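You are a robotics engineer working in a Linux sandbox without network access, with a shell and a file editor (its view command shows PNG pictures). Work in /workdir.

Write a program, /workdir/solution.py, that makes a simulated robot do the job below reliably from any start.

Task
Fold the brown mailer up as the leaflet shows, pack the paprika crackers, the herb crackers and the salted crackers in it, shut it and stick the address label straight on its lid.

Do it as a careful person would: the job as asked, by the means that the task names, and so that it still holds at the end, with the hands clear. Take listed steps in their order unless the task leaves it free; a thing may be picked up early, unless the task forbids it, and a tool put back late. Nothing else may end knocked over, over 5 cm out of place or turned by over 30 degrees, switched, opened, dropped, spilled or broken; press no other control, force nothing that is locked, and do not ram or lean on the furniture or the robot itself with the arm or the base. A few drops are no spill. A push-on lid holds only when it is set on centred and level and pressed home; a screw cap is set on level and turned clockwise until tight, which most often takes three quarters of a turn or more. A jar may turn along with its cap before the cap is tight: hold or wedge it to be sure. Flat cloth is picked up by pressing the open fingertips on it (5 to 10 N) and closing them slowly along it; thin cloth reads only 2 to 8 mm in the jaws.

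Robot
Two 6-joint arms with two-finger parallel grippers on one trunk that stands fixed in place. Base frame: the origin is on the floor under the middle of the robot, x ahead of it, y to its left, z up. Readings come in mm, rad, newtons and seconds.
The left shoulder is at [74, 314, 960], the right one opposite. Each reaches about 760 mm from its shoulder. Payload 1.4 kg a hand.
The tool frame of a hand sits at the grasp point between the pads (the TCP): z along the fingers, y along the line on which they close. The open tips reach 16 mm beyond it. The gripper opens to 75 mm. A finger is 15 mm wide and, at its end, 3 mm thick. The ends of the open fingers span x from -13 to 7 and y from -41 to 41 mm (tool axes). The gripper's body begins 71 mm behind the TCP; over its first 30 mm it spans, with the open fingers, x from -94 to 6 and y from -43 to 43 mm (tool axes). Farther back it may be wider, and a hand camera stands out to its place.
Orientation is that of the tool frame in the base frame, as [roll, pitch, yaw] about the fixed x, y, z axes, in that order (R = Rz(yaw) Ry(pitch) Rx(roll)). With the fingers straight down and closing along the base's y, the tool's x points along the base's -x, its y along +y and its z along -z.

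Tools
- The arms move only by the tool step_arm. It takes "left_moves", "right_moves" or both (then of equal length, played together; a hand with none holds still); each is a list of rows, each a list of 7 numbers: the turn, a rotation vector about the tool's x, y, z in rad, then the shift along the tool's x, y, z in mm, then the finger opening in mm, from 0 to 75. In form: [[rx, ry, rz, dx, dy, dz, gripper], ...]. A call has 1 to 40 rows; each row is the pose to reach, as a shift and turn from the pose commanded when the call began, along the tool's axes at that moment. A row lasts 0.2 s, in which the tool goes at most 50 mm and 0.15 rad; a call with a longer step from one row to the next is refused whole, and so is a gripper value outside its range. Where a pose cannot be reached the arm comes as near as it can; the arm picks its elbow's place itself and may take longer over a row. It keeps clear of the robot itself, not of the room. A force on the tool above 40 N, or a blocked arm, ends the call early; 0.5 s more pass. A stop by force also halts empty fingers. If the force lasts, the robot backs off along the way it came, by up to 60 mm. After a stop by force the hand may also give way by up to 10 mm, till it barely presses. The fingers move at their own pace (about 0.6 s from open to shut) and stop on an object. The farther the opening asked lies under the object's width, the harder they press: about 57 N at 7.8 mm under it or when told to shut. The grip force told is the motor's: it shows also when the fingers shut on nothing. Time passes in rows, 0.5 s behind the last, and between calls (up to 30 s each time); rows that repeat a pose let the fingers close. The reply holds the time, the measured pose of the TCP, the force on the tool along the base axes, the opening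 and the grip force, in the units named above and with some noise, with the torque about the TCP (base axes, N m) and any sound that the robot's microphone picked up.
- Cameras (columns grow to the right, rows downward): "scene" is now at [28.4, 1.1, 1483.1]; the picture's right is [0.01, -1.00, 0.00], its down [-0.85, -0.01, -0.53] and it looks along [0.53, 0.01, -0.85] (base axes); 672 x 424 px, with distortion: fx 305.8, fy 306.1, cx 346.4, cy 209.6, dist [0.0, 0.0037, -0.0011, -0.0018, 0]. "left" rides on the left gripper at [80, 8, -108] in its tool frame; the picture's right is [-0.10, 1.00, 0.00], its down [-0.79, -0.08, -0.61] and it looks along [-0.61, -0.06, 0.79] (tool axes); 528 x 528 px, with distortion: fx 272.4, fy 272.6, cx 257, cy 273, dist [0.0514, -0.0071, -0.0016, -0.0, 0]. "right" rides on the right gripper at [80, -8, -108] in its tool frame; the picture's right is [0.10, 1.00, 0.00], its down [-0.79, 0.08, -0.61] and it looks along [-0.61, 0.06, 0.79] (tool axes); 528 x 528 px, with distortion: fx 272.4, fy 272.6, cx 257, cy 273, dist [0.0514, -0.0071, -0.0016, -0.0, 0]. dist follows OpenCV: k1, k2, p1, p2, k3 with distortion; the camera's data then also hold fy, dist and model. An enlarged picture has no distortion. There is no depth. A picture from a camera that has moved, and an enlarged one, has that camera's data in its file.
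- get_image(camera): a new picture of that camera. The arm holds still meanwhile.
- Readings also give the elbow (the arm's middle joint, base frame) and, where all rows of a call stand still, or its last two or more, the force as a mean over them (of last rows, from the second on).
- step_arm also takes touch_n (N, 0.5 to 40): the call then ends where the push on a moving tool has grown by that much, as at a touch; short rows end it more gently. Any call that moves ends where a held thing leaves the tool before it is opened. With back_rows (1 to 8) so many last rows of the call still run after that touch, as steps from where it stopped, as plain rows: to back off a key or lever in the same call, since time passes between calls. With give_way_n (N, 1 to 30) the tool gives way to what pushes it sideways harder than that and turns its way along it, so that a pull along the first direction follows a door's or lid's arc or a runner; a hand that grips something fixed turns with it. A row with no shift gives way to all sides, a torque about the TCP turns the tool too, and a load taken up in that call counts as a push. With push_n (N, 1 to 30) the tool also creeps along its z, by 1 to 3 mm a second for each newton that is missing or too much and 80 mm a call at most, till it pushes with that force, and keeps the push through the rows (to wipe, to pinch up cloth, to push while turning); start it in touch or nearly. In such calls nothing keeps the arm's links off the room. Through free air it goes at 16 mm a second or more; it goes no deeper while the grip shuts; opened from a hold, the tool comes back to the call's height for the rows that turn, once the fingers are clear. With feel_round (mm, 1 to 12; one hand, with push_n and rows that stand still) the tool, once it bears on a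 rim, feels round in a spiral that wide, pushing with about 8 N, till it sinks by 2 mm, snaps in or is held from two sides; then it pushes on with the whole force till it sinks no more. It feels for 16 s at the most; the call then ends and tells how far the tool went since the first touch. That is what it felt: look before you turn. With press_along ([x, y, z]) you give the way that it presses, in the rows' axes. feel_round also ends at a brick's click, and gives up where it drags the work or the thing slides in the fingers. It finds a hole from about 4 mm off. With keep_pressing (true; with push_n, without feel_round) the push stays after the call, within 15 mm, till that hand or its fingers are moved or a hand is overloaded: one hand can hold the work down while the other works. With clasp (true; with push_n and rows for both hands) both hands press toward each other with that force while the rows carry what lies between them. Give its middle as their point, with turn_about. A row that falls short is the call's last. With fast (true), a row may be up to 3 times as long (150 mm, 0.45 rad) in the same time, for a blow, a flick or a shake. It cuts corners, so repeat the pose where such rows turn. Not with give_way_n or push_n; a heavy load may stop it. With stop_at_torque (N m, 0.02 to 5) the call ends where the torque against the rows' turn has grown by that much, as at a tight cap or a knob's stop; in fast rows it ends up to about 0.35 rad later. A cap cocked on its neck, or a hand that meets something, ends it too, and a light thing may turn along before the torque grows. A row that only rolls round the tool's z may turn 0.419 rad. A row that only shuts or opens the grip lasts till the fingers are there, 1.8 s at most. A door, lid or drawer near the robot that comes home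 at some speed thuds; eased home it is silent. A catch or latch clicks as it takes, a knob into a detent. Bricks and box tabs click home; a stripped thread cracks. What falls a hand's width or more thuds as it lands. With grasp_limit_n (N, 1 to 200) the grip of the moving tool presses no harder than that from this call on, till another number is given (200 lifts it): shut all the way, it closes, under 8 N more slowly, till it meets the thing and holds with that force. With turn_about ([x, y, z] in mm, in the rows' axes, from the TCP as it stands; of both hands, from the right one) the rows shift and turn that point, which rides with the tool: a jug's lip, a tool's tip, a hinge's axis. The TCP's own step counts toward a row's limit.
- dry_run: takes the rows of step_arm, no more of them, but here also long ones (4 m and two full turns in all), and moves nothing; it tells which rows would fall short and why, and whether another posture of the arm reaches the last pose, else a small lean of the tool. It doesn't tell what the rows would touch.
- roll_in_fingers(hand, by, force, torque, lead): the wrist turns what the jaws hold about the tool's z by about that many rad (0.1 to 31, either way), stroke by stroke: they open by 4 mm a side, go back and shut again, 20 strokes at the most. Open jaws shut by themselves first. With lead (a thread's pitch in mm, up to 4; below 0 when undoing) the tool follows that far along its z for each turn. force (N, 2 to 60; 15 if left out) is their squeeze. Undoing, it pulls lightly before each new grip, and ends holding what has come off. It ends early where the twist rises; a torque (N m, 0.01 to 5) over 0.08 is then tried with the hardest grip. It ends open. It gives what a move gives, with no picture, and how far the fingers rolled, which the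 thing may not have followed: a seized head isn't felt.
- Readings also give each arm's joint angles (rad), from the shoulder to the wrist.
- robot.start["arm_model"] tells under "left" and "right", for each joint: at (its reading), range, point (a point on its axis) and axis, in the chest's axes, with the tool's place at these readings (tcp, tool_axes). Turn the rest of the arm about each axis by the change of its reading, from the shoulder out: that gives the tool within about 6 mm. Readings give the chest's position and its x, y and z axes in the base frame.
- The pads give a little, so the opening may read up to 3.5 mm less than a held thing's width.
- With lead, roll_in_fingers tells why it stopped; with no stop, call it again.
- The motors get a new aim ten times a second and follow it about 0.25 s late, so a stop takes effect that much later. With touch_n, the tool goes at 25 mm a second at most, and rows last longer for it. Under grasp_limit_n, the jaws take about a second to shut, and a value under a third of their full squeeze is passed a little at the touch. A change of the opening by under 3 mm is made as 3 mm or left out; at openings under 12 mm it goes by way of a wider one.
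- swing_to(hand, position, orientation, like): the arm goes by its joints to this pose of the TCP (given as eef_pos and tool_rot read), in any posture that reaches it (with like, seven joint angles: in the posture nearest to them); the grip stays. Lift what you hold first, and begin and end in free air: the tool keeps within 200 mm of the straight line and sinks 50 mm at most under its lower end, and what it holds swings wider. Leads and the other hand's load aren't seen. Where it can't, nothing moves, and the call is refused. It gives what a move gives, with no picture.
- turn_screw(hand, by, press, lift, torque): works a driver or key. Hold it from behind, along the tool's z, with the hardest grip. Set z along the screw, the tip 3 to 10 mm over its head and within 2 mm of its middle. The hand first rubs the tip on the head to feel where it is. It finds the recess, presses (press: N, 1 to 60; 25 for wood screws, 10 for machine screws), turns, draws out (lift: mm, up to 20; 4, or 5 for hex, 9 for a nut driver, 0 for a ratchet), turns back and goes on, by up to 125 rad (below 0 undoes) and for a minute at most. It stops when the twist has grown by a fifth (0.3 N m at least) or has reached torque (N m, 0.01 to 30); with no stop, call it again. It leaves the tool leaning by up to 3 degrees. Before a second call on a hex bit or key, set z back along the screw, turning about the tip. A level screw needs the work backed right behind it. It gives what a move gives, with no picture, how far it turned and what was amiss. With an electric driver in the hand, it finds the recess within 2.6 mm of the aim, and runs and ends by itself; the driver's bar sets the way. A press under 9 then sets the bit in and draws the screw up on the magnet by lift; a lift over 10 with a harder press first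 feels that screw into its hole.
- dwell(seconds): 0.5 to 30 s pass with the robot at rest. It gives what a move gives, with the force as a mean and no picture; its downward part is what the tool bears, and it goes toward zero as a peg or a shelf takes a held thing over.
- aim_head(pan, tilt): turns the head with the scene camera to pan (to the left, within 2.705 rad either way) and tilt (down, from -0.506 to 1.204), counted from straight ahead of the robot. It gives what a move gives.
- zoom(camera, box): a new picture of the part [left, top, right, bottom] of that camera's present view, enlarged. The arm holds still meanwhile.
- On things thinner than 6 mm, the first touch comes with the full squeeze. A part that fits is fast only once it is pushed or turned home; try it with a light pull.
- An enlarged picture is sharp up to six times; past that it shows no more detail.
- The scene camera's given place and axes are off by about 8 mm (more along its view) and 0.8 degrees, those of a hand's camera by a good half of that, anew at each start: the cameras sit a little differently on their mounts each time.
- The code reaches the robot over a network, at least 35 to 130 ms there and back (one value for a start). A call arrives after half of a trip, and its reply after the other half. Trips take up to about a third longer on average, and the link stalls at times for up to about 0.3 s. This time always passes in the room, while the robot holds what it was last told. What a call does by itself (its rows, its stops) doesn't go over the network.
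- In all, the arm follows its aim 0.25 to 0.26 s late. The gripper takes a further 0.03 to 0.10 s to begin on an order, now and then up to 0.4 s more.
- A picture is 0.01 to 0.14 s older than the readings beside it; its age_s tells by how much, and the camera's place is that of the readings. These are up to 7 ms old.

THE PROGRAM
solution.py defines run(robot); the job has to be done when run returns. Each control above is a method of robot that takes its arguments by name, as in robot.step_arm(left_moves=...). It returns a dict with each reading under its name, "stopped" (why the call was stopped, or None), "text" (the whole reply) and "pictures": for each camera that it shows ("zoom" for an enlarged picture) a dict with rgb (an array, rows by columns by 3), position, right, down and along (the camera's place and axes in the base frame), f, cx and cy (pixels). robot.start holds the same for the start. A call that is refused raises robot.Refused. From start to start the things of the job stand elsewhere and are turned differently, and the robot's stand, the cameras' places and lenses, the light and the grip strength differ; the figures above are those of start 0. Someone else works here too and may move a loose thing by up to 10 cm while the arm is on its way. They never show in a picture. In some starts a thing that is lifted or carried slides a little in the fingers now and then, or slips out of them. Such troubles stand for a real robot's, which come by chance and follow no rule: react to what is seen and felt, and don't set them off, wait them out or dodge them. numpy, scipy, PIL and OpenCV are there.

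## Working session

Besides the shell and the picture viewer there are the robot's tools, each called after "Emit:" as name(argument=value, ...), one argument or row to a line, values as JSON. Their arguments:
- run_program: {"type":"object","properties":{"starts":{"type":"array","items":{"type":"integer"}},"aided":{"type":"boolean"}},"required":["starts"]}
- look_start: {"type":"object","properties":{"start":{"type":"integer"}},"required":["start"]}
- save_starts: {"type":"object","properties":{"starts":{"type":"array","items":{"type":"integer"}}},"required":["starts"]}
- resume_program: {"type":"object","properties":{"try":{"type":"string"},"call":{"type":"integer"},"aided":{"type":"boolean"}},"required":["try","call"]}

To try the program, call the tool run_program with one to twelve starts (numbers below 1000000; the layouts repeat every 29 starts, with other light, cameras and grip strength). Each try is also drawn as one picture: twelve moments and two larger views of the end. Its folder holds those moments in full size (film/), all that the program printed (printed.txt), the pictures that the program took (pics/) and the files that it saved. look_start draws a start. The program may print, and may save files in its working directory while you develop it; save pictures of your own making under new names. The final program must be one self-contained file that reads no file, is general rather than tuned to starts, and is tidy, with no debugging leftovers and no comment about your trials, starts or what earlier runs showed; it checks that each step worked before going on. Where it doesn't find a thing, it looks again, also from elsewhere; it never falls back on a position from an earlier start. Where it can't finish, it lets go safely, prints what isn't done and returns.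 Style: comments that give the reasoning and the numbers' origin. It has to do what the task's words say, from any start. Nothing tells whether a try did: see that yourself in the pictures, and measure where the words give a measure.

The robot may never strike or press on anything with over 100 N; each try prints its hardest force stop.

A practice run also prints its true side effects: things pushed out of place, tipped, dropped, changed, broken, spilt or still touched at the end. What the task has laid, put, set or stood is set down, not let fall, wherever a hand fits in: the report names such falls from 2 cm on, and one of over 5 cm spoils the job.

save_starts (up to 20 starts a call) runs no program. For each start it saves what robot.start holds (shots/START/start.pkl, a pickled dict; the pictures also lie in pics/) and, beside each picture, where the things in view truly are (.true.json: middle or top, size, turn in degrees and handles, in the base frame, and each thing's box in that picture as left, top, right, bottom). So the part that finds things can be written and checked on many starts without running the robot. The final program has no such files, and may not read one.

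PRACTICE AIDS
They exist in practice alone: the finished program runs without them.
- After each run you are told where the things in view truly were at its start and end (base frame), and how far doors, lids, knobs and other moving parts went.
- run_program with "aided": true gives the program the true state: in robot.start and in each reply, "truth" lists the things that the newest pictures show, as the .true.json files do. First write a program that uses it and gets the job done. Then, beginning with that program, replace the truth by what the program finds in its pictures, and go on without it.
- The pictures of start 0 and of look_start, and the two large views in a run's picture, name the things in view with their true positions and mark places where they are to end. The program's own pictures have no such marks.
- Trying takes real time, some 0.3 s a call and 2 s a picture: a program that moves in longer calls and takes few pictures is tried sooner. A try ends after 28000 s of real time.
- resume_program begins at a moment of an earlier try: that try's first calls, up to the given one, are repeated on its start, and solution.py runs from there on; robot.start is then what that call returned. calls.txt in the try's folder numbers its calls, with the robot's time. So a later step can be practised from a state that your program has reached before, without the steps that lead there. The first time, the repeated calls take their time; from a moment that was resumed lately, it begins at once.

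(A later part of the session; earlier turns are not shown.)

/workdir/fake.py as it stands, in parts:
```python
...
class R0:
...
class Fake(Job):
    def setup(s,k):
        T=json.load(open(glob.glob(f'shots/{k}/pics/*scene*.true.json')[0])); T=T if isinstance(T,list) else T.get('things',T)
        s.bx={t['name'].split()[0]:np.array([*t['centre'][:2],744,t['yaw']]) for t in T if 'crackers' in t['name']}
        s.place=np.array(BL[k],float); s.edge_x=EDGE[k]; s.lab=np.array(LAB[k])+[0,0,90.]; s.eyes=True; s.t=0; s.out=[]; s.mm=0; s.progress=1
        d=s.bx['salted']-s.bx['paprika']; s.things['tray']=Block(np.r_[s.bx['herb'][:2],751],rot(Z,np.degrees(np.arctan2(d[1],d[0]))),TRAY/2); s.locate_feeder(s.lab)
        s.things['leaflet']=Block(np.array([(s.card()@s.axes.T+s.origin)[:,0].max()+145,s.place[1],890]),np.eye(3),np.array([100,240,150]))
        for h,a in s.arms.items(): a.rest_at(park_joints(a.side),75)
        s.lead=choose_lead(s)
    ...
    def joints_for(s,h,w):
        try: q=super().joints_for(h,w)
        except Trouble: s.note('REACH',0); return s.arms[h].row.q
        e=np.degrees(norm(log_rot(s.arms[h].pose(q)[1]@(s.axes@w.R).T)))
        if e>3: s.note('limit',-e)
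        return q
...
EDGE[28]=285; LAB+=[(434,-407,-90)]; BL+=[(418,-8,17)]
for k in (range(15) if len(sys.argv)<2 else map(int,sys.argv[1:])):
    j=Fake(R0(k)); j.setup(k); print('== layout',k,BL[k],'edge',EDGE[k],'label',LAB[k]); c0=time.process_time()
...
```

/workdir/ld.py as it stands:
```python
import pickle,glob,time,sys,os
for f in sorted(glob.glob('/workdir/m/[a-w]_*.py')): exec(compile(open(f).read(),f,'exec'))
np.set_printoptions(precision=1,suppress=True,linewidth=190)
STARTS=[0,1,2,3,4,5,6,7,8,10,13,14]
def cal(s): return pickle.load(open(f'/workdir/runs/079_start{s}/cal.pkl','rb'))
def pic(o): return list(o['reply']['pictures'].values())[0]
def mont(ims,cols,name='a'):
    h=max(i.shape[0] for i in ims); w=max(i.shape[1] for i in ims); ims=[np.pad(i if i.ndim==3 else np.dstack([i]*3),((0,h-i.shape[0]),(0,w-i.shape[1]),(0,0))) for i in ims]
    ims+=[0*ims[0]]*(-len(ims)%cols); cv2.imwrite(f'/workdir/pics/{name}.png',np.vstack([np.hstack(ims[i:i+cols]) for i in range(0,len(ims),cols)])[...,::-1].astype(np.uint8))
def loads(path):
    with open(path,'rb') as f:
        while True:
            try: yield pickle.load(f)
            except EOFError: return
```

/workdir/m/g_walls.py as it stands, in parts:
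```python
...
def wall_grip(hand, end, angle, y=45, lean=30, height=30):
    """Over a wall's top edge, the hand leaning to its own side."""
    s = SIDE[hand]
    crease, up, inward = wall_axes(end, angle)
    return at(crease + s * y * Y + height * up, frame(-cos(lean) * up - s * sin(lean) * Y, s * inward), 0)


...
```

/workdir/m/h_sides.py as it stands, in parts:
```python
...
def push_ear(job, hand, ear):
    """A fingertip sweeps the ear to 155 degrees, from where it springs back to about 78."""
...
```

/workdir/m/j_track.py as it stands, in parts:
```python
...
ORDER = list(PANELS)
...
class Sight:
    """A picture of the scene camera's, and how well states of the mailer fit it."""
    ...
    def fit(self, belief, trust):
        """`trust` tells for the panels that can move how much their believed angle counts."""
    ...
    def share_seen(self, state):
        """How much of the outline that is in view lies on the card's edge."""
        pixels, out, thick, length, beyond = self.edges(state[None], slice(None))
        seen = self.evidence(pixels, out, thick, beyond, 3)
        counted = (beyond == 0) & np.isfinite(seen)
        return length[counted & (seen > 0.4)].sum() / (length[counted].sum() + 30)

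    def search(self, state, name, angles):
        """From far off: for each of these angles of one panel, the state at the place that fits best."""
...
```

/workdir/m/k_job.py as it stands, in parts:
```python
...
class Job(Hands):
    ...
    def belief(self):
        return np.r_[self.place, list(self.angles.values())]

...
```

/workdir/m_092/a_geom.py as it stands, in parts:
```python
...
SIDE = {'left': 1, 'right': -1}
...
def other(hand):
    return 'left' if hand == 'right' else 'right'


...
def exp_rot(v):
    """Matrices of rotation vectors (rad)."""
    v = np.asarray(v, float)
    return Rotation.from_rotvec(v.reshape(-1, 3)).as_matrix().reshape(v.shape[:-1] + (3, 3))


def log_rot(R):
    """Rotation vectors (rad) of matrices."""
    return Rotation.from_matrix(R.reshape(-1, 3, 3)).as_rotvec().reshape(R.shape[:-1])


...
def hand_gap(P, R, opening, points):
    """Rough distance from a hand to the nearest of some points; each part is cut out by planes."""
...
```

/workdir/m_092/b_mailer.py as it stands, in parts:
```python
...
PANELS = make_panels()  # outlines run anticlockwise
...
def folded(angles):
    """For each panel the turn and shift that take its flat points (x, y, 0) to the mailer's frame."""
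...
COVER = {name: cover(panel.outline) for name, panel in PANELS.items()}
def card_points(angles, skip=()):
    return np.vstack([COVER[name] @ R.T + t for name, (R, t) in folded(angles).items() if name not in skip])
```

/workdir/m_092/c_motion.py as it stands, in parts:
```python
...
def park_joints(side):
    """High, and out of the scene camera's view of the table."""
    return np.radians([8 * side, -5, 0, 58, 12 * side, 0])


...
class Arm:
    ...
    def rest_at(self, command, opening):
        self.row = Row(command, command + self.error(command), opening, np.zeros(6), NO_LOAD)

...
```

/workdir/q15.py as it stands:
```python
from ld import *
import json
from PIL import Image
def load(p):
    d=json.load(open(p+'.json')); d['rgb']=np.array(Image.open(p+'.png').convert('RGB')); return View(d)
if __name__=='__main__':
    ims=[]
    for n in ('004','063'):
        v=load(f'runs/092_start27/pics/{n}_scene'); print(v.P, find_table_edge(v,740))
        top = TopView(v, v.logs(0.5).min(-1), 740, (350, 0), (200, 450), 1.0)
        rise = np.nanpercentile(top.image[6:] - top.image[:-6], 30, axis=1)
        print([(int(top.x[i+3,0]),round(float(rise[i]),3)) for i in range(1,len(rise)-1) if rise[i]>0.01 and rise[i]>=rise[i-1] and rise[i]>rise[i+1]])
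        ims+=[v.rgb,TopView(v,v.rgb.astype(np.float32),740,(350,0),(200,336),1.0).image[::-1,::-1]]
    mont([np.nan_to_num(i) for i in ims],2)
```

```bash
cd /workdir; sed -n '/raise the back/,/raise the front/p' runs/095_start27/log.txt | cut -c1-230; echo; sed -n '/raise the back/,/raise side wall 1/p' runs/095_start28/log.txt | cut -c1-230
```

```text
===== raise the back wall call 53 t 71 wall 134 [ 327.8 -102.     0.9]
54 LOOK _run_code/raise_back 1.8s sh0.98  moved [ 1.3  0.2 -0. ] err [ 1.3  0.2 -0. ] F 0>0(0) rfe 0>0(0) ro 0>-1(0) rt 0>0(0) B 0>-1(0) rbe 0>-1(0) ri 0>0(0) lfe 0>0(0) lo 0>0(0) lbe 0>-1(0) L 0>1(0) rw 0>0(0) li 0>0(0) lt 0>0(0)
  cost 234 [ 292.  -109.2    4. ] 0.1s
55 80s push_out/move x10 L(70,188,50) e(-2,-1,-1) F(-1,1,0) w0.0   
56 82s push_out/move x7 R(70,-188,50) e(0,0,-1) F(0,-1,1) w0.0   
57 STAYS push_out/stays_put True [ 0.3 -0.2  0. ] 0.97
58 83s raise_back/push_out x2 L(70,188,12) e(-3,-1,-2) F(-1,-1,0) w0.0 R(70,-188,12) e(-1,1,-1) F(-1,-1,1) w0.0   
59 85s raise_back/push_out x4 L(70,188,1) e(-5,0,-1) F(1,0,4) w0.0 R(70,-188,1) e(-4,1,-1) F(0,-1,6) w0.0   
60 86s raise_back/push_out x3 L(60,188,1) e(0,0,0) F(2,0,3) w0.0 R(60,-188,1) e(3,2,0) F(2,-1,4) w0.0   
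61 87s raise_back/push_out x4 L(60,188,1) e(2,1,0) F(2,-1,1) w0.0 R(60,-188,1) e(1,0,0) F(3,1,5) w0.0 off(2,3,0) tilt 0  
62 88s raise_back/push_out x1 L(68,188,15) e(1,0,-1) F(-1,0,-2) w0.0 R(68,-188,15) e(0,1,0) F(0,0,0) w0.0 off(0,3,0) tilt 0  
63 89s raise_back/push_out x2 L(75,188,60) e(2,0,0) F(0,-1,-2) w0.0 R(75,-188,60) e(-1,2,1) F(2,0,-1) w0.0   
64 LOOK _run_code/raise_back 0.4s sh0.97  moved [ 2.1  2.9 -0.4] err [ 2.2  0.2 -0.4] 
65 91s approach/move x3 L(182,120,34) e(1,0,1) F(-3,1,1) w60.1 off(-2,0,0) tilt 0  
66 STAYS approach/stays_put True [ 0.1  0.  -0. ] 0.97
67 94s pry_wing_up/move x12 R(182,-15,43) e(-1,2,-1) F(0,0,0) w0.0   
68 95s grip_raised_wing/pry_wing_up x3 R(182,-15,11) e(-3,1,-2) F(0,0,1) w0.0 L(182,120,12) e(0,0,0) F(1,0,1) w60.1   
69 97s grip_raised_wing/pry_wing_up x9 R(182,-15,3) e(-6,0,-3) F(-1,0,16) w0.0 L(182,120,4) e(-1,1,-1) F(1,-1,4) w59.8   
70 99s grip_raised_wing/pry_wing_up x7 L(182,106,4) e(-1,-3,1) F(1,3,3) w60.5   
71 105s grip_raised_wing/pry_wing_up x26 L(182,72,52) e(-3,3,-16) F(-1,3,-1) w59.8 lw=3  
72 107s grip_raised_wing/pry_wing_up x6 L(182,100,56) e(0,-9,1) F(1,-2,0) w60.1   
73 109s grip_raised_wing/pry_wing_up x7 L(182,125,86) e(-2,0,-2) F(2,-1,0) w60.1 R(182,-15,53) e(0,1,0) F(-1,0,-1) w0.0 off(0,0,0) tilt 0  
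74 112s pry_wing_up/move x14 R(96,-287,338) e(-1,-1,2) F(1,0,1) w0.0   
75 116s approach/move x12 L(189,150,52) e(-2,0,-1) F(3,-1,1) w26.0   
76 STAYS approach/stays_put True [ 2.  -0.   0.2] 0.91
77 LOOK raise_back/grip_raised_wing 1.5s sh0.97  moved [ 2.  -0.   0.2] err [ 2.2  0.1 -0.2] lw 38>4(4)
TROUBLE raise the back wall the wing has not come up
79 119s recover/back_off x1 L(187,150,52) e(-3,0,-3) F(0,1,-1) w26.0 off(-2,0,0) tilt 0  
80 120s recover/back_off x3 L(187,150,52) e(-3,0,-3) F(0,1,1) w50.0   
81 122s recover/back_off x4 L(205,203,93) e(0,2,-3) F(-4,0,0) w50.0   
82 125s recover/move x12 L(142,483,336) e(-1,-1,0) F(2,0,1) w50.0   
83 126s recover/move x1 R(93,-287,338) e(-1,0,2) F(0,0,0) w0.0   
84 LOOK _run_code/recover 0.4s sh0.97  moved [ 0.   0.1 -0. ] err [ 2.2  0.2 -0.2] F -1>-2(0) rfe 0>0(0) ro -1>-2(0) rt 1>1(0) B -2>-2(0) rbe -1>-1(0) ri 1>1(0) lfe 0>0(0) lo -1>-1(0) lbe -2>-2(0) L 1>2(0) rw 0>0(0) li 0>0(0) lt 0
===== raise the back wall call 84 t 126 wall 225 [ 296.1 -106.3    3.7]
85 LOOK _run_code/raise_back 1.4s sh0.97  moved [ 0. -0. -0.] err [ 2.2  0.2 -0.2] F -2>-3(0) rfe 0>0(0) ro -2>-2(0) rt 1>1(0) B -2>-2(0) rbe -1>-1(0) ri 1>2(0) lfe 0>0(0) lo -1>-1(0) lbe -2>-2(0) L 2>2(0) rw 0>0(0) li 0>0(0) lt 0
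86 LOOK _run_code/raise_back 1.2s sh0.97  moved [-0.   0.1 -0. ] err [ 2.2  0.3 -0.2] 
87 132s approach/move x12 L(182,120,34) e(0,-3,1) F(-3,0,1) w60.1   
88 STAYS approach/stays_put True [0.1 0.  0. ] 0.97
89 135s pry_wing_up/move x14 R(182,-15,43) e(-2,2,1) F(0,0,1) w0.0   
90 136s grip_raised_wing/pry_wing_up x3 R(182,-15,11) e(-3,1,0) F(0,-1,0) w0.0 L(182,120,12) e(-3,-2,1) F(1,0,0) w60.1   
91 139s grip_raised_wing/pry_wing_up x9 R(182,-15,3) e(-6,0,-3) F(-2,-1,17) w0.0 L(182,120,4) e(-4,-2,-1) F(1,0,4) w59.8   
92 141s grip_raised_wing/pry_wing_up x7 L(182,106,4) e(-4,-3,0) F(-2,6,2) w60.5   
93 146s grip_raised_wing/pry_wing_up x26 L(182,72,52) e(-3,10,-10) F(-1,4,1) w60.1 lw=57  
94 148s grip_raised_wing/pry_wing_up x6 L(182,100,56) e(1,-9,5) F(3,-1,0) w60.1 lw=27  
95 150s grip_raised_wing/pry_wing_up x7 L(182,125,86) e(-1,0,-2) F(2,-1,0) w60.1 R(182,-15,53) e(0,2,-1) F(0,0,-1) w0.0 off(0,1,0) tilt 0  
96 154s pry_wing_up/move x14 R(93,-287,338) e(0,-2,0) F(0,0,-1) w0.0   
97 157s approach/move x12 L(189,150,52) e(-2,-2,-1) F(2,-1,0) w26.0   
98 STAYS approach/stays_put True [2.2 0.5 0.2] 0.93
99 LOOK raise_back/grip_raised_wing 1.5s sh0.96  moved [2.3 0.5 0.2] err [ 2.5 -0.2 -0. ] lw 38>28(27)
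100 163s raise_back/grip_raised_wing x13 L(169,98,28) e(-2,1,-4) F(2,0,0) w2.1 off(-6,-5,-1) tilt 1 papri(128,312,13|74,0) herb(200,288,13|67,0) salte(271,264,13|73,0) order(200,288,6|71,0)  
101 164s _run_code/raise_back x3 L(161,98,100) e(-1,0,-6) F(3,0,-1) w2.1 B=13 lw=22 off(-5,-7,1) tilt 13  
  cost 360 [350.  -95.7  10. ] 2.4s
carry left [ 298.4 -105.7    3.9] -> [350.  -95.7  10. ]
102 168s carry/carry x6 L(161,98,100) e(0,0,-2) F(-2,1,0) w2.1   
103 169s raise_back/crease_back x1 L(159,98,81) e(-2,0,-2) F(0,0,0) w2.1 B=0 lw=26 off(-8,-7,0) tilt 12  
104 172s crease_back/move x15 R(0,-25,83) e(-2,0,-2) F(0,-1,1) w0.0   
105 174s raise_back/crease_back x3 R(0,-25,41) e(-3,0,-3) F(0,0,1) w0.0   
106 176s raise_back/crease_back x7 R(0,-25,3) e(-8,-3,0) F(-2,-2,18) w0.0 L(149,98,69) e(-2,2,-7) F(2,0,-2) w2.1 B=21 L=9 lw=29 off(-9,-5,-1) tilt 0  
107 LOOK raise_back/crease_back 0.7s sh0.96  moved [-5.8 -6.8 -1.2] err [ 2.3 -0.8 -0.2] F -2>-2(1)
108 181s raise_back/crease_back x20 L(138,107,86) e(-4,4,-3) F(-2,2,0) w2.1 B=38 L=3 off(-2,1,0) tilt 0  
109 182s raise_back/crease_back x4 L(145,70,89) e(1,3,-3) F(-1,1,0) w24.1 L=0  
110 184s raise_back/crease_back x4 R(0,-25,23) e(-2,-1,-1) F(1,0,-1) w0.0   
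111 186s overfold_back/move x6 R(-12,-197,28) e(1,-2,-3) F(-1,1,0) w63.6   
112 187s raise_back/overfold_back x1 R(-12,-197,11) e(-1,-1,-3) F(-1,0,1) w63.6   
113 190s raise_back/overfold_back x9 R(-12,-197,3) e(-1,-2,2) F(-2,2,19) w63.2   
114 194s raise_back/overfold_back x19 L(-54,70,77) e(5,3,1) F(2,0,3) w24.4 L=6 lw=19 off(-15,-2,3) tilt 0  
115 198s raise_back/overfold_back x15 L(102,105,118) e(-1,0,-2) F(-2,0,-1) w36.1 B=60 L=1  
116 199s raise_back/overfold_back x6 R(-12,-197,53) e(1,0,1) F(0,0,-1) w63.6 L(93,155,139) e(0,0,-1) F(0,0,-1) w36.1 rw=-6  
117 LOOK _run_code/raise_back 0.4s sh0.97  moved [-12.   -4.3   2.8] err [ 2.2  0.1 -0.3] F -2>-2(1) B 61>61(60) lw 12>12(21)
===== raise the front wall call 117 t 199 wall 406 [ 332.1 -106.9   11.6]

===== raise the back wall call 53 t 70 wall 135 [422.6 -12.2  16.2]
54 LOOK _run_code/raise_back 1.5s sh0.97  moved [1.3 0.3 0. ] err [1.3 0.3 0. ] F 0>0(0) rfe 0>0(0) ro 0>0(0) rt 0>0(0) ri 0>0(0) lfe 0>0(0) rbe 0>-1(0) B 0>-1(0) lo 0>0(0) lt 0>0(0) li 0>0(0) lbe 0>-1(0) lw 0>0(0) L 0>0(0) T 0>0(
55 78s push_out/move x8 L(70,188,50) e(-2,0,-2) F(1,-1,0) w0.0   
56 81s push_out/move x10 R(70,-188,50) e(-1,0,-1) F(-2,1,1) w0.0   
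57 STAYS push_out/stays_put True [ 0.4  0.  -0. ] 0.97
58 82s raise_back/push_out x2 L(70,188,12) e(-2,-1,-2) F(0,-1,1) w0.0 R(70,-188,12) e(-1,1,1) F(0,0,1) w0.0   
59 83s raise_back/push_out x4 L(70,188,1) e(-5,1,-1) F(0,0,6) w0.0 R(70,-188,1) e(-5,2,-1) F(1,0,3) w0.0   
60 85s raise_back/push_out x3 L(60,188,1) e(1,1,0) F(3,-1,1) w0.0 R(60,-188,1) e(0,1,0) F(0,0,1) w0.0   
61 87s raise_back/push_out x9 L(60,188,1) e(-1,-1,-1) F(3,0,2) w0.0 R(60,-188,1) e(4,-2,0) F(3,-1,1) w0.0 off(3,-8,0) tilt 0  
62 88s raise_back/push_out x1 L(68,188,15) e(0,0,1) F(-1,0,-1) w0.0 R(68,-188,15) e(-2,-2,-1) F(0,0,-1) w0.0 off(0,-7,0) tilt 0  
63 89s raise_back/push_out x2 L(75,188,60) e(0,-1,1) F(0,0,-1) w0.0 R(75,-188,60) e(0,-2,-1) F(0,0,-1) w0.0   
64 LOOK _run_code/raise_back 0.7s sh0.95  moved [ 2.3 -6.   0.2] err [0.9 1.  0. ] 
65 92s grip_blank/move x10 L(159,155,107) e(0,2,-1) F(-2,-1,0) w60.0 off(-1,-1,0) tilt 0  
66 95s grip_blank/move x12 R(-98,-30,43) e(-2,0,0) F(1,0,0) w0.0   
67 96s raise_back/grip_blank x3 R(-98,-30,11) e(-2,-1,-1) F(-1,-2,1) w0.0   
68 98s raise_back/grip_blank x6 R(-96,-30,-12) e(-2,-1,-1) F(-2,-1,0) w0.0 B=23 off(-7,1,-1) tilt 23  
69 100s raise_back/grip_blank x6 L(154,102,80) e(-4,-1,-3) F(0,0,0) w1.9 F=-2 lw=28 off(-11,-1,-2) tilt 23  
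70 102s raise_back/grip_blank x4 R(-98,-30,63) e(0,1,1) F(0,0,0) w0.0 B=17 rfe=3 lw=24 off(-12,0,-1) tilt 17  
71 103s _run_code/raise_back x2 L(161,98,100) e(-1,0,-1) F(-1,0,0) w1.9 ro=2 lw=17 off(-5,0,1) tilt 15  
carry left [336.3 -17.9  12.2] -> [430.  -47.9  30. ]
72 106s carry/carry x9 L(161,98,100) e(-3,1,-3) F(0,0,0) w1.9 B=14 off(-10,2,0) tilt 14  
73 107s raise_back/crease_back x1 L(159,98,81) e(-2,0,2) F(1,0,0) w1.9 B=0 F=0 lw=20 L=2 off(-10,0,0) tilt 12  
74 109s crease_back/move x6 R(0,-25,83) e(-1,0,0) F(-1,0,0) w0.0   
75 110s raise_back/crease_back x3 R(0,-25,41) e(-2,-1,-2) F(-1,1,1) w0.0   
76 112s raise_back/crease_back x7 R(0,-25,3) e(-5,0,-1) F(0,0,15) w0.0 L(149,98,69) e(-1,1,-6) F(0,-3,-5) w2.2 B=25 lw=29 L=6 off(-8,0,-1) tilt 0  
77 LOOK raise_back/crease_back 1.1s sh0.96  moved [-5.4 -3.5 -0.8] err [1.6 0.8 0. ] 
78 118s raise_back/crease_back x20 L(139,101,86) e(-2,2,-4) F(-2,4,1) w1.9 B=40 L=1 off(-2,0,0) tilt 0  
79 119s raise_back/crease_back x4 L(145,70,89) e(1,3,-4) F(0,1,0) w24.0 lw=15  
80 121s raise_back/crease_back x4 R(0,-25,23) e(-3,0,-2) F(2,-1,0) w0.0   
81 123s overfold_back/move x6 R(-12,-197,28) e(0,-2,0) F(0,1,0) w64.1   
82 124s raise_back/overfold_back x1 R(-12,-197,11) e(-1,-1,-1) F(0,0,0) w64.1   
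83 126s raise_back/overfold_back x9 R(-12,-197,3) e(-1,-4,1) F(-2,0,18) w63.6 ro=0  
84 131s raise_back/overfold_back x19 L(-54,70,77) e(4,1,3) F(2,2,2) w24.2 L=7 off(-13,-1,3) tilt 0  
85 134s raise_back/overfold_back x15 L(102,105,118) e(0,0,0) F(-1,1,0) w36.0 B=60 L=1  
86 136s raise_back/overfold_back x6 R(-12,-197,53) e(0,-2,1) F(1,-1,-1) w64.1 L(93,155,139) e(0,0,1) F(1,-1,-1) w36.0   
87 LOOK _run_code/raise_back 0.5s sh0.96  moved [-9.8 -7.1  3.2] err [0.9 0.6 0.2] B 61>60(60)
===== raise the front wall call 87 t 136 wall 270 [414.8 -58.5  32.4]
88 138s approach/move x1 L(99,154,126) e(0,0,1) F(1,0,0) w36.0 off(-1,0,0) tilt 0  
89 STAYS approach/stays_put True [-0.2 -0.1  0. ] 0.96
90 142s raise_front/take x8 L(108,99,103) e(-1,0,-2) F(-2,1,0) w1.9 lw=20  
carry left [414.8 -58.5  32.4] -> [410.  -28.5  20. ]
91 144s carry/carry x6 L(108,99,103) e(2,-1,2) F(-1,0,1) w1.9 lw=16 off(7,-8,3) tilt 1  
92 146s raise_front/lift_front x8 L(162,98,46) e(-1,0,-2) F(-2,0,1) w1.9 B=34 B=53 lw=27 off(9,-4,0) tilt 34  
93 LOOK raise_front/lift_front 0.5s sh0.96  moved [ 1.9 -2.8  0.6] err [-8.4 -2.1  0.4] B 35>34(34)
94 150s approach/move x10 R(-90,-97,122) e(-1,-1,-2) F(0,1,1) w55.9 off(8,0,0) tilt 34  
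95 153s lift_front/take x7 R(-63,-60,84) e(9,1,5) F(-2,-1,3) w2.2 F=17  
96 155s lift_front/let_go x7 L(169,160,82) e(1,1,-1) F(0,0,-1) w24.0 lw=13 off(10,1,0) tilt 36  
97 157s lift_front/move x10 L(123,400,342) e(-1,1,1) F(0,-1,0) w24.0   
98 159s raise_front/lift_front x6 R(-62,-60,31) e(8,1,5) F(-1,1,2) w2.2 B=0 F=73 off(9,1,1) tilt 4  
carry right [411.9 -31.3  20.6] -> [410.  -31.3 -25. ]
99 164s carry/carry x18 R(-62,-60,31) e(8,7,7) F(1,0,3) w2.2 off(11,8,0) tilt 5  
100 170s raise_front/overfold_front x24 R(-37,-60,24) e(2,0,-2) F(0,1,2) w2.2 F=128 rfe=0 off(4,1,-1) tilt 0  
101 172s raise_front/overfold_front x8 R(-59,-60,31) e(1,-1,1) F(0,2,0) w2.4 F=83 off(2,-1,-1) tilt 1  
102 LOOK _run_code/raise_front 0.9s sh0.96  moved [ 3.  -1.9 -0.1] err [ 1.8 -0.1  0.7] B 54>53(54)
===== fold the left ears in call 102 t 172 wall 380 [413.  -33.2 -25.1]
carry right [413.  -33.2 -25.1] -> [390.  -73.2   0. ]
103 176s carry/carry x9 R(-63,-60,31) e(1,1,0) F(0,0,1) w2.4 off(-3,1,0) tilt 1  
104 177s fold_ears/bear x6 R(-63,-60,31) e(-1,-2,-4) F(0,0,9) w2.4   
105 LOOK _run_code/fold_ears 1.1s sh0.97  moved [-3.1  1.1  0.3] err [ 1.2 -0.4  0.1] lfe 0>-1(0) lbe -1>0(0)
106 183s push_ear/move x12 L(88,173,55) e(-2,1,0) F(0,1,0) w0.0 off(-1,-1,0) tilt 0  
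107 189s fold_ears/push_ear x27 L(50,62,28) e(-2,3,-3) F(0,2,0) w0.0 lbe=152  
108 191s fold_ears/push_ear x8 L(38,146,67) e(0,0,0) F(1,-1,-1) w0.0 lbe=77  
109 LOOK _run_code/fold_ears 1.0s sh0.97  moved [0.1 0.3 0.1] err [1.3 0.9 0.2] lfe -1>-1(0) lbe 76>76(77)
110 196s push_ear/move x5 L(-84,173,58) e(0,-1,2) F(1,0,0) w0.0   
111 201s fold_ears/push_ear x25 L(-38,62,23) e(3,2,-2) F(2,0,-1) w0.0 lfe=146  
112 203s fold_ears/push_ear x7 L(-22,146,55) e(-1,1,-1) F(1,0,0) w0.0 lfe=73  
113 206s fold_ears/move x13 L(3,458,342) e(0,-1,3) F(-1,0,0) w0.0   
114 LOOK _run_code/fold_ears 0.7s sh0.96  moved [ 0.1 -0.4 -0.3] err [1.4 0.5 0.8] lfe 76>74(73) lbe 76>77(77)
===== fold the right ears in call 114 t 206 wall 494 [387.  -72.2   0. ]
115 210s take_over/let_go x7 R(-63,-91,71) e(1,0,0) F(2,1,0) w30.2 F=71  
116 213s take_over/move x14 R(25,-314,338) e(-1,0,2) F(0,1,-1) w30.2   
117 LOOK take_over/take_front 0.7s sh0.98  moved [ 0.1 -0.6  0.3] err [0.5 0.9 0.1] F 82>70(71)
118 218s approach/move x15 L(-75,70,74) e(-1,2,-2) F(0,1,0) w43.7   
119 STAYS approach/stays_put True [ 0.4  0.2 -0.1] 0.97
120 221s take_front/take x7 L(-69,45,31) e(3,-2,0) F(-1,0,1) w2.4 F=80 off(-4,-2,0) tilt 0  
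121 222s take_over/take_front x2 L(-59,45,31) e(0,0,0) F(-1,1,1) w2.4 F=84 off(0,-2,0) tilt 0  
carry left [387.2 -72.8   0.3] -> [480.  -52.8 -10. ]
122 225s carry/carry x9 L(-59,45,31) e(0,-1,0) F(-2,1,0) w2.4 off(0,-5,-1) tilt 0  
123 227s fold_ears/bear x6 L(-59,45,31) e(-1,1,-1) F(-1,0,12) w2.4   
124 LOOK _run_code/fold_ears 1.0s sh0.86  moved [ 0.2 -3.1 -0.3] err [1.3 1.1 0.5] rfe 0>-1(0) rbe 0>0(0)
125 232s push_ear/move x10 R(88,-173,55) e(1,-1,-1) F(0,0,0) w0.0 off(-1,-1,-1) tilt 0  
126 238s fold_ears/push_ear x25 R(51,-62,28) e(-1,-2,-2) F(-2,-1,1) w0.0 rbe=153  
127 240s fold_ears/push_ear x9 R(39,-146,68) e(1,-1,-1) F(-1,0,0) w0.0 rbe=77  
128 LOOK _run_code/fold_ears 1.3s sh0.84  moved [0.1 0.6 0.1] err [1.4 1.7 0.6] rfe -1>-1(0) rbe 76>76(77)
129 247s push_ear/move x16 R(-84,-173,59) e(-1,-1,-1) F(0,0,0) w0.0   
130 252s fold_ears/push_ear x22 R(-38,-62,23) e(2,-2,-2) F(1,-1,1) w0.0 rfe=147  
131 254s fold_ears/push_ear x7 R(-22,-146,55) e(0,0,-1) F(0,0,-1) w0.0 rfe=74  
132 258s fold_ears/move x13 R(-8,-337,338) e(-1,0,2) F(1,-1,-1) w0.0   
133 LOOK _run_code/fold_ears 0.9s sh0.85  moved [ 0.2 -0.2  0.3] err [ 0.6  1.6 -0.1] rfe 76>74(74) rbe 76>77(77) T 3>4(0)
===== raise side wall 1 call 133 t 258 wall 653 [480.5 -55.4  -9.9]
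```

```bash
cd /workdir; sed -n '/raise side wall 2/,$p' runs/095_start120/log.txt | cut -c1-230; cat seg.sh
```

```text
===== raise side wall 2 call 145 t 289 wall 758 [470.1  -4.   15.4]
146 292s take_over/let_go x6 R(-65,-70,74) e(1,1,0) F(2,0,0) w30.4 lfe=73 F=71  
147 296s take_over/move x16 R(-168,-353,335) e(0,-1,2) F(-1,0,0) w30.4 lbe=67  
148 LOOK take_over/take_front 0.7s sh0.90  moved [-0.3  0.7 -0.1] err [ 0.1 -0.6 -0.2] F 84>72(71)
149 300s approach/move x11 L(-74,70,74) e(-1,0,-1) F(0,0,1) w44.5   
150 STAYS approach/stays_put True [ 0.2  0.3 -0.1] 0.84
151 302s take_front/take x7 L(-68,45,31) e(2,-3,0) F(0,0,1) w2.3 F=80 off(-4,-2,0) tilt 1  
152 303s take_over/take_front x1 L(-59,45,31) e(0,-1,0) F(-1,1,1) w2.3 F=83 B=54 off(0,-3,-1) tilt 0  
carry left [469.8  -3.3  15.2] -> [470.  106.7  15. ]
153 307s carry/carry x9 L(-59,45,31) e(1,0,1) F(1,-2,0) w2.3   
154 308s raise_flap/lift_flap x2 L(-63,45,31) e(0,1,0) F(0,0,-1) w2.3 F=77 off(0,2,0) tilt 0  
155 LOOK raise_flap/lift_flap 0.9s sh0.89  moved [0.6 1.5 0. ] err [ 0.8 -0.1 -0.4] 
156 311s lift_flap/move x10 R(0,-250,80) e(0,1,0) F(-2,1,0) w0.0   
157 312s raise_flap/lift_flap x2 L(-63,52,43) e(-1,1,0) F(1,-2,-1) w2.3 off(-2,2,-1) tilt 11  
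158 315s raise_flap/lift_flap x9 R(0,-198,9) e(-2,0,-3) F(1,0,-1) w0.0   
159 316s raise_flap/lift_flap x4 R(0,-185,56) e(-1,-5,-6) F(1,-2,-1) w0.0 L(-63,45,31) e(-2,1,-2) F(-1,2,6) w2.3 ri=7 rt=8 ro=23 off(-1,0,0) tilt 0  
160 319s raise_flap/lift_flap x9 R(0,-89,103) e(1,-4,-5) F(3,-3,0) w0.0 ro=88 rfe=89 rbe=88  
161 321s raise_flap/lift_flap x8 R(0,-220,85) e(1,-1,1) F(-1,0,0) w0.0 ri=1 rt=1 ro=41 rfe=72  
162 322s raise_flap/lift_flap x2 L(-59,45,31) e(2,-1,0) F(-1,1,1) w2.3 ro=34 lo=30 F=84 off(2,-2,0) tilt 0  
163 325s raise_flap/move x10 R(-195,-462,335) e(-1,-2,2) F(3,1,0) w0.0 rfe=76 rbe=74  
164 LOOK _run_code/raise_flap 0.9s sh0.87  moved [ 2.  -1.6 -0.4] err [-0.1  0.3  0.2] ro 38>34(34)
===== roll side wall 1 over call 164 t 325 wall 865 [472.6 106.5  14.7]
carry left [472.6 106.5  14.7] -> [420.   66.5 -10. ]
165 332s carry/carry x9 L(-61,47,31) e(5,1,1) F(-1,-1,1) w2.3 off(6,4,1) tilt 1  
166 334s roll_first/bear x6 L(-61,47,31) e(3,0,-2) F(0,1,8) w2.3   
167 LOOK roll_side/roll_first 1.0s sh0.93  moved [4.3 1.8 0.6] err [-0.1 -0.4  0.2] B 52>52(55)
168 338s pull_lid_upright/move x14 R(141,-141,154) e(-2,-2,-2) F(0,0,0) w70.0 off(0,0,0) tilt 0  
169 342s roll_first/pull_lid_upright x12 R(81,-72,119) e(2,-4,-4) F(2,-1,0) w2.3 B=74 rw=2  
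170 344s roll_first/pull_lid_upright x7 R(50,-72,121) e(10,-6,-6) F(4,0,7) w2.3 lo=19 L=4  
171 346s roll_first/let_go x7 L(-68,70,74) e(0,0,1) F(-1,0,0) w30.4 F=71  
172 350s stand_flap_up/move x16 L(-5,232,75) e(-2,0,-1) F(0,0,0) w0.0 ro=30 B=84  
173 352s roll_over/stand_flap_up x6 L(-5,196,30) e(1,6,0) F(1,3,-1) w0.0   
174 355s roll_over/stand_flap_up x9 L(-5,121,87) e(0,3,0) F(2,1,0) w55.8 lfe=89 lt=4 lo=89 lbe=89 off(-3,1,-1) tilt 0  
175 358s roll_over/fold_top_and_front x15 L(-56,82,71) e(7,10,7) F(-2,7,7) w70.7 li=7 lt=8  
176 360s roll_over/fold_top_and_front x5 L(-32,78,67) e(11,6,14) F(-10,8,15) w62.3 F=91 L=0 off(10,-5,-1) tilt 0  
177 362s roll_over/fold_top_and_front x10 L(-32,66,51) e(12,8,14) F(-3,3,11) w54.5 li=12 lt=62  
178 366s roll_over/fold_top_and_front x14 L(-5,82,50) e(-7,-4,11) F(-12,-1,18) w57.4 li=0 lt=31 lo=48 rw=-4 off(33,3,-8) tilt 0  
179 368s roll_over/fold_inner_down x11 L(0,73,59) e(0,0,0) F(-2,0,3) w34.6 lfe=80 lbe=86 F=83 rw=-2 off(54,-1,-8) tilt 1  STOP stopped in row 11 (left hand): the force on the tool passed its limit at 41 N (the reading
TROUBLE roll side wall 1 over the arm was stopped: stopped in row 11 (left hand): the force on the tool passed its limit at 41 N (the readings are from after the stop); the commanded pose is now the measured one
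181 369s recover/back_off x1 L(0,73,59) e(1,1,0) F(-2,0,3) w23.8   
182 371s recover/back_off x3 L(0,73,59) e(5,-8,3) F(-2,-2,4) w58.6   
183 372s recover/back_off x4 L(-36,78,119) e(1,2,-6) F(1,0,0) w58.7 ro=12 rfe=71 lfe=73 F=71 B=89 off(43,-2,-7) tilt 0  
184 374s recover/move x8 L(-68,312,344) e(-3,1,0) F(-2,0,-1) w58.7   
186 376s recover/back_off x1 R(90,-86,119) e(-6,0,-1) F(0,0,0) w2.2   
187 378s recover/back_off x3 R(90,-86,119) e(-8,-1,-2) F(0,0,1) w26.2 B=80 rw=1 off(28,3,-11) tilt 0  
188 379s recover/back_off x4 R(82,-137,166) e(-9,0,-3) F(1,1,0) w26.2 B=61 off(15,1,-19) tilt 0  
189 382s recover/move x12 R(53,-455,335) e(6,1,2) F(-1,0,-2) w26.2 lbe=67  
193 LOOK _run_code/recover 20.0s sh0.88 WIDE moved [ 14.7  -2.2 -18.9] err [-0.4 -0.4  0.3] ri 1>0(1) rt 1>4(1) ro 30>12(14) rfe 73>71(71) rbe 74>74(74) lfe 74>74(73) li 63>63(0) lt 38>5(31) lo 50>12(47) lbe 67>69(67) F 74>72(71) 
===== roll side wall 1 over call 193 t 383 wall 1061 [439.   66.2 -28.3]
# seg.sh folder from-pattern [lines]
awk -v p="$2" -v n=${3:-30} 'index($0,p)&&!f{f=1} f&&c++<n' runs/$1/log.txt | cut -c1-230
```

```bash
cd /workdir; for d in runs/08[3-9]_* runs/09*; do [ -f $d/log.txt ] && grep -m1 -B1 -A1 "fold_top_and_front x1[3-9]" $d/log.txt | sed -n '2,3p' | sed 's/^[0-9]* [0-9]*s roll_over.fold_top_and_front//' | cut -c1-100 | tr '\n' '|' | sed "s|^|${d:5} |" && echo; done | grep . | cut -c1-220
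```

```text
084_start0  x15 L(-56,82,71) e(2,2,2) F(2,3,0) w71.1 F=67 lfe=91 lt=15 li=12  | x5 L(-32,78,67) e(-6,1,-5) F(-5,4,5) w62.5 F=85 lt=37  |
084_start10  x15 L(-56,82,71) e(9,40,-3) F(-1,10,1) w71.1 lo=62 li=9 lt=9 lbe=82 lw=19 L=7 off(-3,-6,0) tilt 0  | x5 L(-32,78,67) e(-4,12,-10) F(-4,4,2) w62.3 lfe=108 lo=91 li=5 lbe=105 lw=12 L=5  |
084_start13  x15 R(-56,-82,71) e(2,-2,2) F(0,-3,1) w71.0 rt=15 F=70 ri=12  | x5 R(-32,-78,67) e(-7,2,-5) F(-3,-2,3) w62.0 rt=41 F=82  |
084_start4  x15 L(-56,82,71) e(3,1,3) F(0,4,1) w71.7 li=12 lfe=91 lt=16 F=70  | x5 L(-32,78,67) e(-8,-1,-5) F(-3,3,4) w61.9 lt=40 F=84  |
084_start5  x15 R(-56,-82,71) e(2,-2,2) F(2,-3,0) w71.5 rfe=91 F=66 rt=15 ri=12  | x5 R(-32,-78,67) e(-9,0,-5) F(-2,-2,2) w61.6 F=81 rt=40  |
085_start30  x15 R(-56,-82,71) e(1,-3,2) F(1,-3,0) w71.4 F=68 rt=14 ri=11  | x5 R(-32,-78,67) e(-8,-1,-3) F(-3,-2,3) w62.6 F=85 rt=35  |
085_start31  x15 L(-56,82,71) e(2,7,4) F(-1,5,4) w70.7 F=67 li=8 lt=9  | x5 L(-32,78,67) e(-7,-1,-4) F(-4,3,4) w62.0 F=87 li=13 lt=35  |
085_start32  x15 R(-56,-82,71) e(2,-3,4) F(1,-3,0) w71.0 F=68 rfe=91 rt=14 ri=11  | x5 R(-32,-78,67) e(-8,-1,-5) F(-3,-2,1) w62.2 F=83 rt=38  |
085_start34  x15 R(-56,-82,71) e(2,-1,3) F(0,-4,1) w70.8 F=68 rfe=91 rt=15 ri=12  | x5 R(-32,-78,67) e(-9,2,-6) F(-4,-2,3) w62.1 F=82 rt=41  |
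085_start36  x15 R(-56,-82,71) e(3,-1,2) F(0,-2,1) w71.2 F=68 rt=17 ri=12  | x5 R(-32,-78,67) e(-7,2,-8) F(-3,-1,2) w62.6 F=81 rt=47  |
085_start37  x15 L(-56,82,71) e(3,1,3) F(1,3,1) w71.2 li=12 lt=17 F=68  | x5 L(-32,78,67) e(-6,-1,-3) F(-4,1,3) w62.4 lt=37 F=84  |
085_start38  x15 L(-56,82,71) e(4,2,3) F(2,2,1) w71.0 F=68 li=12 lt=19  | x5 L(-32,78,67) e(-8,-2,-5) F(-3,2,1) w62.1 F=82 lt=44  |
085_start39  x15 L(-56,82,71) e(3,3,3) F(1,1,1) w71.0 F=68 lt=17 li=12 off(-4,3,-1) tilt 0  | x5 L(-32,78,67) e(-10,-2,-6) F(-3,2,3) w61.9 F=83 lt=44  |
085_start40  x15 R(-56,-82,71) e(2,-3,2) F(2,-3,0) w71.0 F=68 rt=14 ri=11  | x5 R(-32,-78,67) e(-7,-1,-6) F(-3,-2,2) w62.2 F=84 rt=40  |
085_start41  x15 L(-56,82,71) e(2,2,2) F(1,2,0) w70.7 li=12 lt=15 lfe=91 F=68  | x5 L(-32,78,67) e(-9,0,-7) F(-4,3,4) w61.9 lt=43 F=83  |
085_start43  x15 L(-56,82,71) e(2,1,3) F(0,3,0) w71.3 li=12 lt=16 F=68  | x5 L(-32,78,67) e(-9,-5,-5) F(-3,3,4) w62.4 lt=44 F=82  |
087_start58  x15 L(-56,82,71) e(1,3,2) F(1,2,2) w71.8 li=11 lt=14 lfe=91 F=68  | x5 L(-32,78,67) e(-8,2,-4) F(-4,2,4) w61.9 lt=32 F=86  |
087_start59  x15 R(-56,-82,71) e(2,-3,0) F(1,-2,1) w71.0 rfe=91 F=69 rt=13 ri=11  | x5 R(-32,-78,67) e(-6,-2,-5) F(-4,-3,3) w62.4 F=86 rt=34  |
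087_start60  x15 L(-56,82,71) e(3,2,3) F(0,2,0) w71.1 F=68 li=11 lt=14  | x5 L(-32,78,67) e(-7,-1,-6) F(-2,3,2) w62.2 F=83 lt=39  |
087_start62  x15 L(-56,82,71) e(2,2,2) F(0,4,1) w70.8 F=68 lfe=91 li=12 lt=15  | x5 L(-32,78,67) e(-8,0,-6) F(-3,2,3) w62.1 F=82 lt=40  |
087_start64  x15 L(-56,82,71) e(1,2,2) F(1,2,-1) w71.4 F=67 lfe=91 li=12 lt=14  | x5 L(-32,78,67) e(-5,2,-4) F(-5,3,2) w62.6 F=85 lt=32  |
087_start65  x15 R(-56,-82,71) e(3,-2,3) F(2,-2,0) w71.1 F=68 rt=17 ri=12  | x5 R(-32,-78,67) e(-9,2,-7) F(-3,-3,1) w62.2 F=80 rt=45  |
087_start67  x15 L(-56,82,71) e(2,3,1) F(2,3,1) w71.8 li=12 lt=14 lfe=91 F=68  | x5 L(-32,78,67) e(-5,2,-2) F(-4,3,4) w62.0 lt=29 F=86  |
087_start68  x15 L(-56,82,71) e(2,0,3) F(1,3,0) w71.4 li=12 lt=17 lbe=96 lfe=93 F=68  | x5 L(-32,78,67) e(-10,-3,-8) F(-3,2,3) w62.6 lt=46 F=80  |
087_start69  x15 R(-56,-82,71) e(2,-3,2) F(0,-3,1) w70.9 ri=12 rfe=91 rt=15 F=68  | x5 R(-32,-78,67) e(-7,0,-4) F(-4,-2,2) w61.9 rt=37 F=84  |
087_start71  x15 R(-56,-82,71) e(2,-1,3) F(0,-3,1) w71.5 ri=12 rt=16 rfe=91 F=68  | x5 R(-32,-78,67) e(-10,3,-7) F(-3,-2,3) w61.9 rt=45 F=80  |
087_start72  x15 L(-56,82,71) e(0,2,2) F(0,3,0) w71.0 F=68 lfe=91 li=12 lt=14  | x5 L(-32,78,67) e(-9,-4,-5) F(-4,2,1) w61.9 F=82 lt=41  |
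089_start15  x15 R(-56,-82,71) e(1,-3,2) F(1,-3,1) w71.0 F=68 rfe=91 rt=14 ri=11  | x5 R(-32,-78,67) e(-6,-2,-3) F(-5,-3,4) w62.5 F=86 rt=31  |
089_start16  x15 L(-56,82,71) e(4,2,3) F(2,3,1) w71.3 F=68 li=12 lt=16 off(-1,1,-1) tilt 0  | x5 L(-32,78,67) e(-7,0,-5) F(-3,2,3) w62.6 F=83 lt=40  |
089_start17  x15 L(-56,82,71) e(2,2,2) F(0,2,1) w70.9 li=12 lt=15 lfe=91 F=67  | x5 L(-32,78,67) e(-5,-2,-5) F(-4,2,2) w62.1 lt=40 F=83  |
089_start18  x15 L(-56,82,71) e(2,1,3) F(1,3,1) w71.0 F=67 lfe=91 lt=15 li=12 off(-3,-1,0) tilt 0  | x5 L(-32,78,67) e(-7,-1,-5) F(-3,2,3) w62.0 F=84 lt=38  |
089_start19  x15 R(-56,-82,71) e(3,-1,4) F(1,-2,2) w71.5 F=68 ri=12 rt=15  | x5 R(-32,-78,67) e(-8,0,-6) F(-3,-3,3) w61.9 F=82 rt=40  |
089_start20  x15 L(-56,82,71) e(2,2,2) F(1,3,1) w71.3 F=68 lt=16 li=12  | x5 L(-32,78,67) e(-7,0,-4) F(-4,3,3) w62.6 F=85 lt=37 rbe=76  |
089_start21  x15 L(-56,82,71) e(2,2,3) F(2,4,0) w71.6 F=67 lt=16 li=12  | x5 L(-32,78,67) e(-9,-2,-6) F(-4,2,3) w61.8 F=82 lt=43  |
089_start22  x15 R(-56,-82,71) e(3,-2,2) F(0,-2,0) w70.8 F=68 rt=16 ri=12  | x5 R(-32,-78,67) e(-9,1,-7) F(-4,-3,3) w62.0 F=81 rt=43  |
089_start23  x15 R(-56,-82,71) e(2,-2,2) F(1,-4,0) w71.7 F=68 ri=12 rt=15 rfe=91  | x5 R(-32,-78,67) e(-6,0,-4) F(-4,-3,4) w62.1 F=86 rt=36  |
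089_start24  x15 R(-56,-82,71) e(2,-2,2) F(2,-2,0) w71.4 F=68 rt=15 ri=12  | x5 R(-32,-78,67) e(-8,0,-5) F(-4,-2,3) w62.5 F=83 rt=39  |
089_start25  x15 R(-56,-82,71) e(3,-2,2) F(2,-2,0) w70.8 ri=12 rfe=91 rt=15 F=68  | x5 R(-32,-78,67) e(-7,0,-6) F(-3,-2,2) w61.9 rt=39 F=84  |
089_start26  x15 L(-56,82,71) e(1,1,3) F(1,3,0) w71.6 li=12 lt=17 lfe=91 F=67  | x5 L(-32,78,67) e(-10,-3,-6) F(-3,2,3) w61.9 lt=45 F=82  |
095_start120  x15 L(-56,82,71) e(7,10,7) F(-2,7,7) w70.7 li=7 lt=8  | x5 L(-32,78,67) e(11,6,14) F(-10,8,15) w62.3 F=91 L=0 off(10,-5,-1) tilt 0  |
095_start28  x15 R(-56,-82,71) e(2,-2,2) F(0,-2,0) w70.8 F=68 rt=15 ri=12  | x5 R(-32,-78,67) e(-7,1,-5) F(-3,-2,3) w61.9 F=84 rt=38  |
```

```bash
cd /workdir; cat > q17.py <<'E'
from q15 import *
class H: table_z=740; edge_x=285; arms={}
def est(f,belief,loose):
    s=Sight(load(f),H); st=s.search(belief,'back',[belief[3+ORDER.index('back')]])[0] if loose=='s' else belief
    st=s.fit(st,{n:12 if n=='back' else 60 for n in ORDER[1:]}); return st,s.share_seen(st)
def B(place,**a): return np.r_[place,[a.get(n.replace(' ','_'),0) for n in ORDER]]
for d,L in (('092_start28',[(107,B([415,-58,32],back=58)),(109,B([415,-58,32],back=58)),(126,B([413,-33,-25],back=50,front=85)),(129,B([390,-73,0],back=50,front=85)),(154,B([390,-73,0],back=50,front=72,left_front_ear=75,left_back_ear=75)),(189,B([476,-44,-10],back=50,front=72,left_front_ear=75,left_back_ear=75,right_front_ear=75))]),):
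    for n,b in L:
        st,sh=est(f'runs/{d}/pics/{n:03d}_zoom',b,'s'); print(n,st[:3],{k:round(v) for k,v in zip(ORDER,st[3:]) if abs(v)>3},round(sh,2))
E
python3 q17.py; sed -n 84,125p runs/092_start28/calls.txt | tr '\n' ';' | cut -c1-2500
```

```text
107 [413.2 -65.1  35.3] {'back': 56} 0.94
109 [413.2 -64.9  35.3] {'back': 56, 'left wing': 7} 0.95
126 [408.7 -27.6 -19.8] {'front': 84, 'back': 51, 'right back ear': 109, 'right outer': 92} 0.69
129 [402.8 -76.    0.9] {'front': 84, 'back': 51, 'right front ear': 110, 'right outer': 96, 'right top': 6} 0.87
154 [405.1 -79.9  -0.7] {'front': 70, 'back': 48, 'left front ear': 72, 'left back ear': 74} 0.93
189 [486.6 -42.4 -10.1] {'front': 71, 'back': 43, 'left front ear': 73, 'left back ear': 73, 'right front ear': 73} 0.9
84 135.5 s step_arm;85 139.1 s step_arm;86 140.9 s step_arm;87 141.0 s zoom;88 144.1 s step_arm;89 144.1 s zoom;90 146.9 s step_arm;91 149.5 s step_arm;92 151.7 s step_arm;93 151.7 s zoom;94 155.2 s step_arm;95 158.2 s step_arm;96 160.4 s step_arm;97 163.0 s step_arm;98 164.8 s step_arm;99 169.1 s step_arm;100 174.7 s step_arm;101 176.8 s step_arm;102 176.9 s zoom;103 181.0 s step_arm;104 182.8 s step_arm;105 182.8 s zoom;106 187.9 s step_arm;107 193.1 s step_arm;108 195.1 s step_arm;109 195.2 s zoom;110 204.0 s step_arm;111 209.6 s step_arm;112 211.6 s step_arm;113 214.8 s step_arm;114 214.8 s zoom;115 218.4 s step_arm;116 218.4 s zoom;117 225.5 s step_arm;118 233.1 s step_arm;119 235.1 s step_arm;120 235.2 s zoom;121 241.1 s step_arm;122 241.1 s zoom;123 245.0 s step_arm;124 248.3 s step_arm;125 248.4 s zoom;
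```

```bash
cd /workdir; cat > q18.py <<'E'
import sys; sys.argv=['x']; src=open('fake.py').read(); exec(src[:src.index('for k in (range(15)')])
j=Fake(R0(28)); j.setup(28)
G={}
def go(ways,*a,**k): G.setdefault('w',[]).extend(next(iter(ways.values())))
for hand,place in (('left',(390,-76,0)),('right',(476,-44,-10))):
  for back in (60,54,50,45,40):
    j.place=np.array(place,float); j.angles=dict.fromkeys(PANELS,0.)|dict(back=back,front=85); o=other(hand)
    j.arms[hand].rest_at(park_joints(SIDE[hand]),0); j.arms[o].rest_at(j.joints_for(o,wall_grip(o,-1,85)),0)
    G.clear(); j.go=go; j.move=lambda h,w:G.setdefault('w',[]).append(w); a=dict(j.angles)
    push_ear(j,hand,hand+' back ear'); W=G['w']; R,t=folded(a)[hand+' back ear']; ear=COVER[hand+' back ear']@R.T+t; rest=card_points(a,['base',hand+' back ear']+[hand+x for x in(' outer',' top',' inner')])
    gaps=[]
    for k in np.linspace(0,1,9):
        P=W[0].P+k*(W[1].P-W[0].P); Rr=W[0].R@exp_rot(k*log_rot(W[0].R.T@W[1].R)); gaps.append(hand_gap(P,Rr,0,ear))
    print(hand,back,'P',W[1].P,'dir',-W[1].R[:,2].round(2)*10,'ear gaps',np.array(gaps),'rest',[round(float(hand_gap(w.P,w.R,0,rest))) for w in W[:11]])
E
python3 q18.py
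```

```text
left 60 P [ 86.3 133.   15. ] dir [1.1 6.3 7.7] ear gaps [32.  24.9 17.9 10.9  4.4  4.6  4.9  5.2  5.5] rest [51, 13, 27, 28, 25, 29, 17, 24, 14, 16, 24]
left 54 P [ 86.5 133.   15. ] dir [1.4 7.8 6.2] ear gaps [33.9 26.9 20.  13.   6.   2.9  2.6  2.8  2.6] rest [39, 11, 2, 14, 30, 32, 28, 21, 17, 13, 14]
left 50 P [ 86.5 133.   15. ] dir [1.1 6.3 7.7] ear gaps [34.4 27.4 20.3 13.3  6.3 -0.6 -1.4 -1.2 -0.9] rest [53, 17, 29, 29, 26, 17, 30, 22, 22, 15, 25]
left 45 P [ 86.2 133.   15. ] dir [1.4 7.8 6.2] ear gaps [35.7 28.7 21.7 14.8  7.8  0.8 -1.6 -1.9 -2.2] rest [46, 4, 20, 12, 11, 10, 30, 26, 20, 15, 24]
left 40 P [ 85.7 133.   15. ] dir [1.4 7.8 6.2] ear gaps [36.9 29.9 22.9 15.9  9.   2.  -1.  -1.7 -2.9] rest [48, 8, 17, 17, 16, 17, 30, 28, 22, 16, 24]
right 60 P [  86.3 -133.    15. ] dir [ 1.1 -6.3  7.7] ear gaps [32.  24.9 17.9 10.9  4.4  4.6  4.9  5.2  5.5] rest [51, 13, 27, 28, 25, 16, 17, 28, 22, 15, 26]
right 54 P [  86.5 -133.    15. ] dir [ 1.4 -7.8  6.2] ear gaps [33.3 26.5 19.5 12.6  5.7  3.1  2.7  2.5  2.6] rest [30, 11, 2, 14, 30, 26, 15, 25, 17, 13, 14]
right 50 P [  86.5 -133.    15. ] dir [ 1.1 -6.3  7.7] ear gaps [34.4 27.4 20.3 13.3  6.3 -0.6 -1.4 -1.2 -0.9] rest [53, 17, 29, 29, 14, 22, 29, 25, 20, 13, 24]
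right 45 P [  86.2 -133.    15. ] dir [ 1.4 -7.8  6.2] ear gaps [35.8 28.9 21.9 14.9  7.8  0.8 -1.9 -2.7 -2.7] rest [42, 4, 8, 12, 33, 29, 24, 24, 19, 16, 24]
right 40 P [  85.7 -133.    15. ] dir [ 1.4 -7.8  6.2] ear gaps [37.5 30.5 23.4 16.3  9.2  2.2 -1.2 -1.7 -2. ] rest [44, 8, 25, 17, 34, 29, 28, 25, 22, 14, 25]
```

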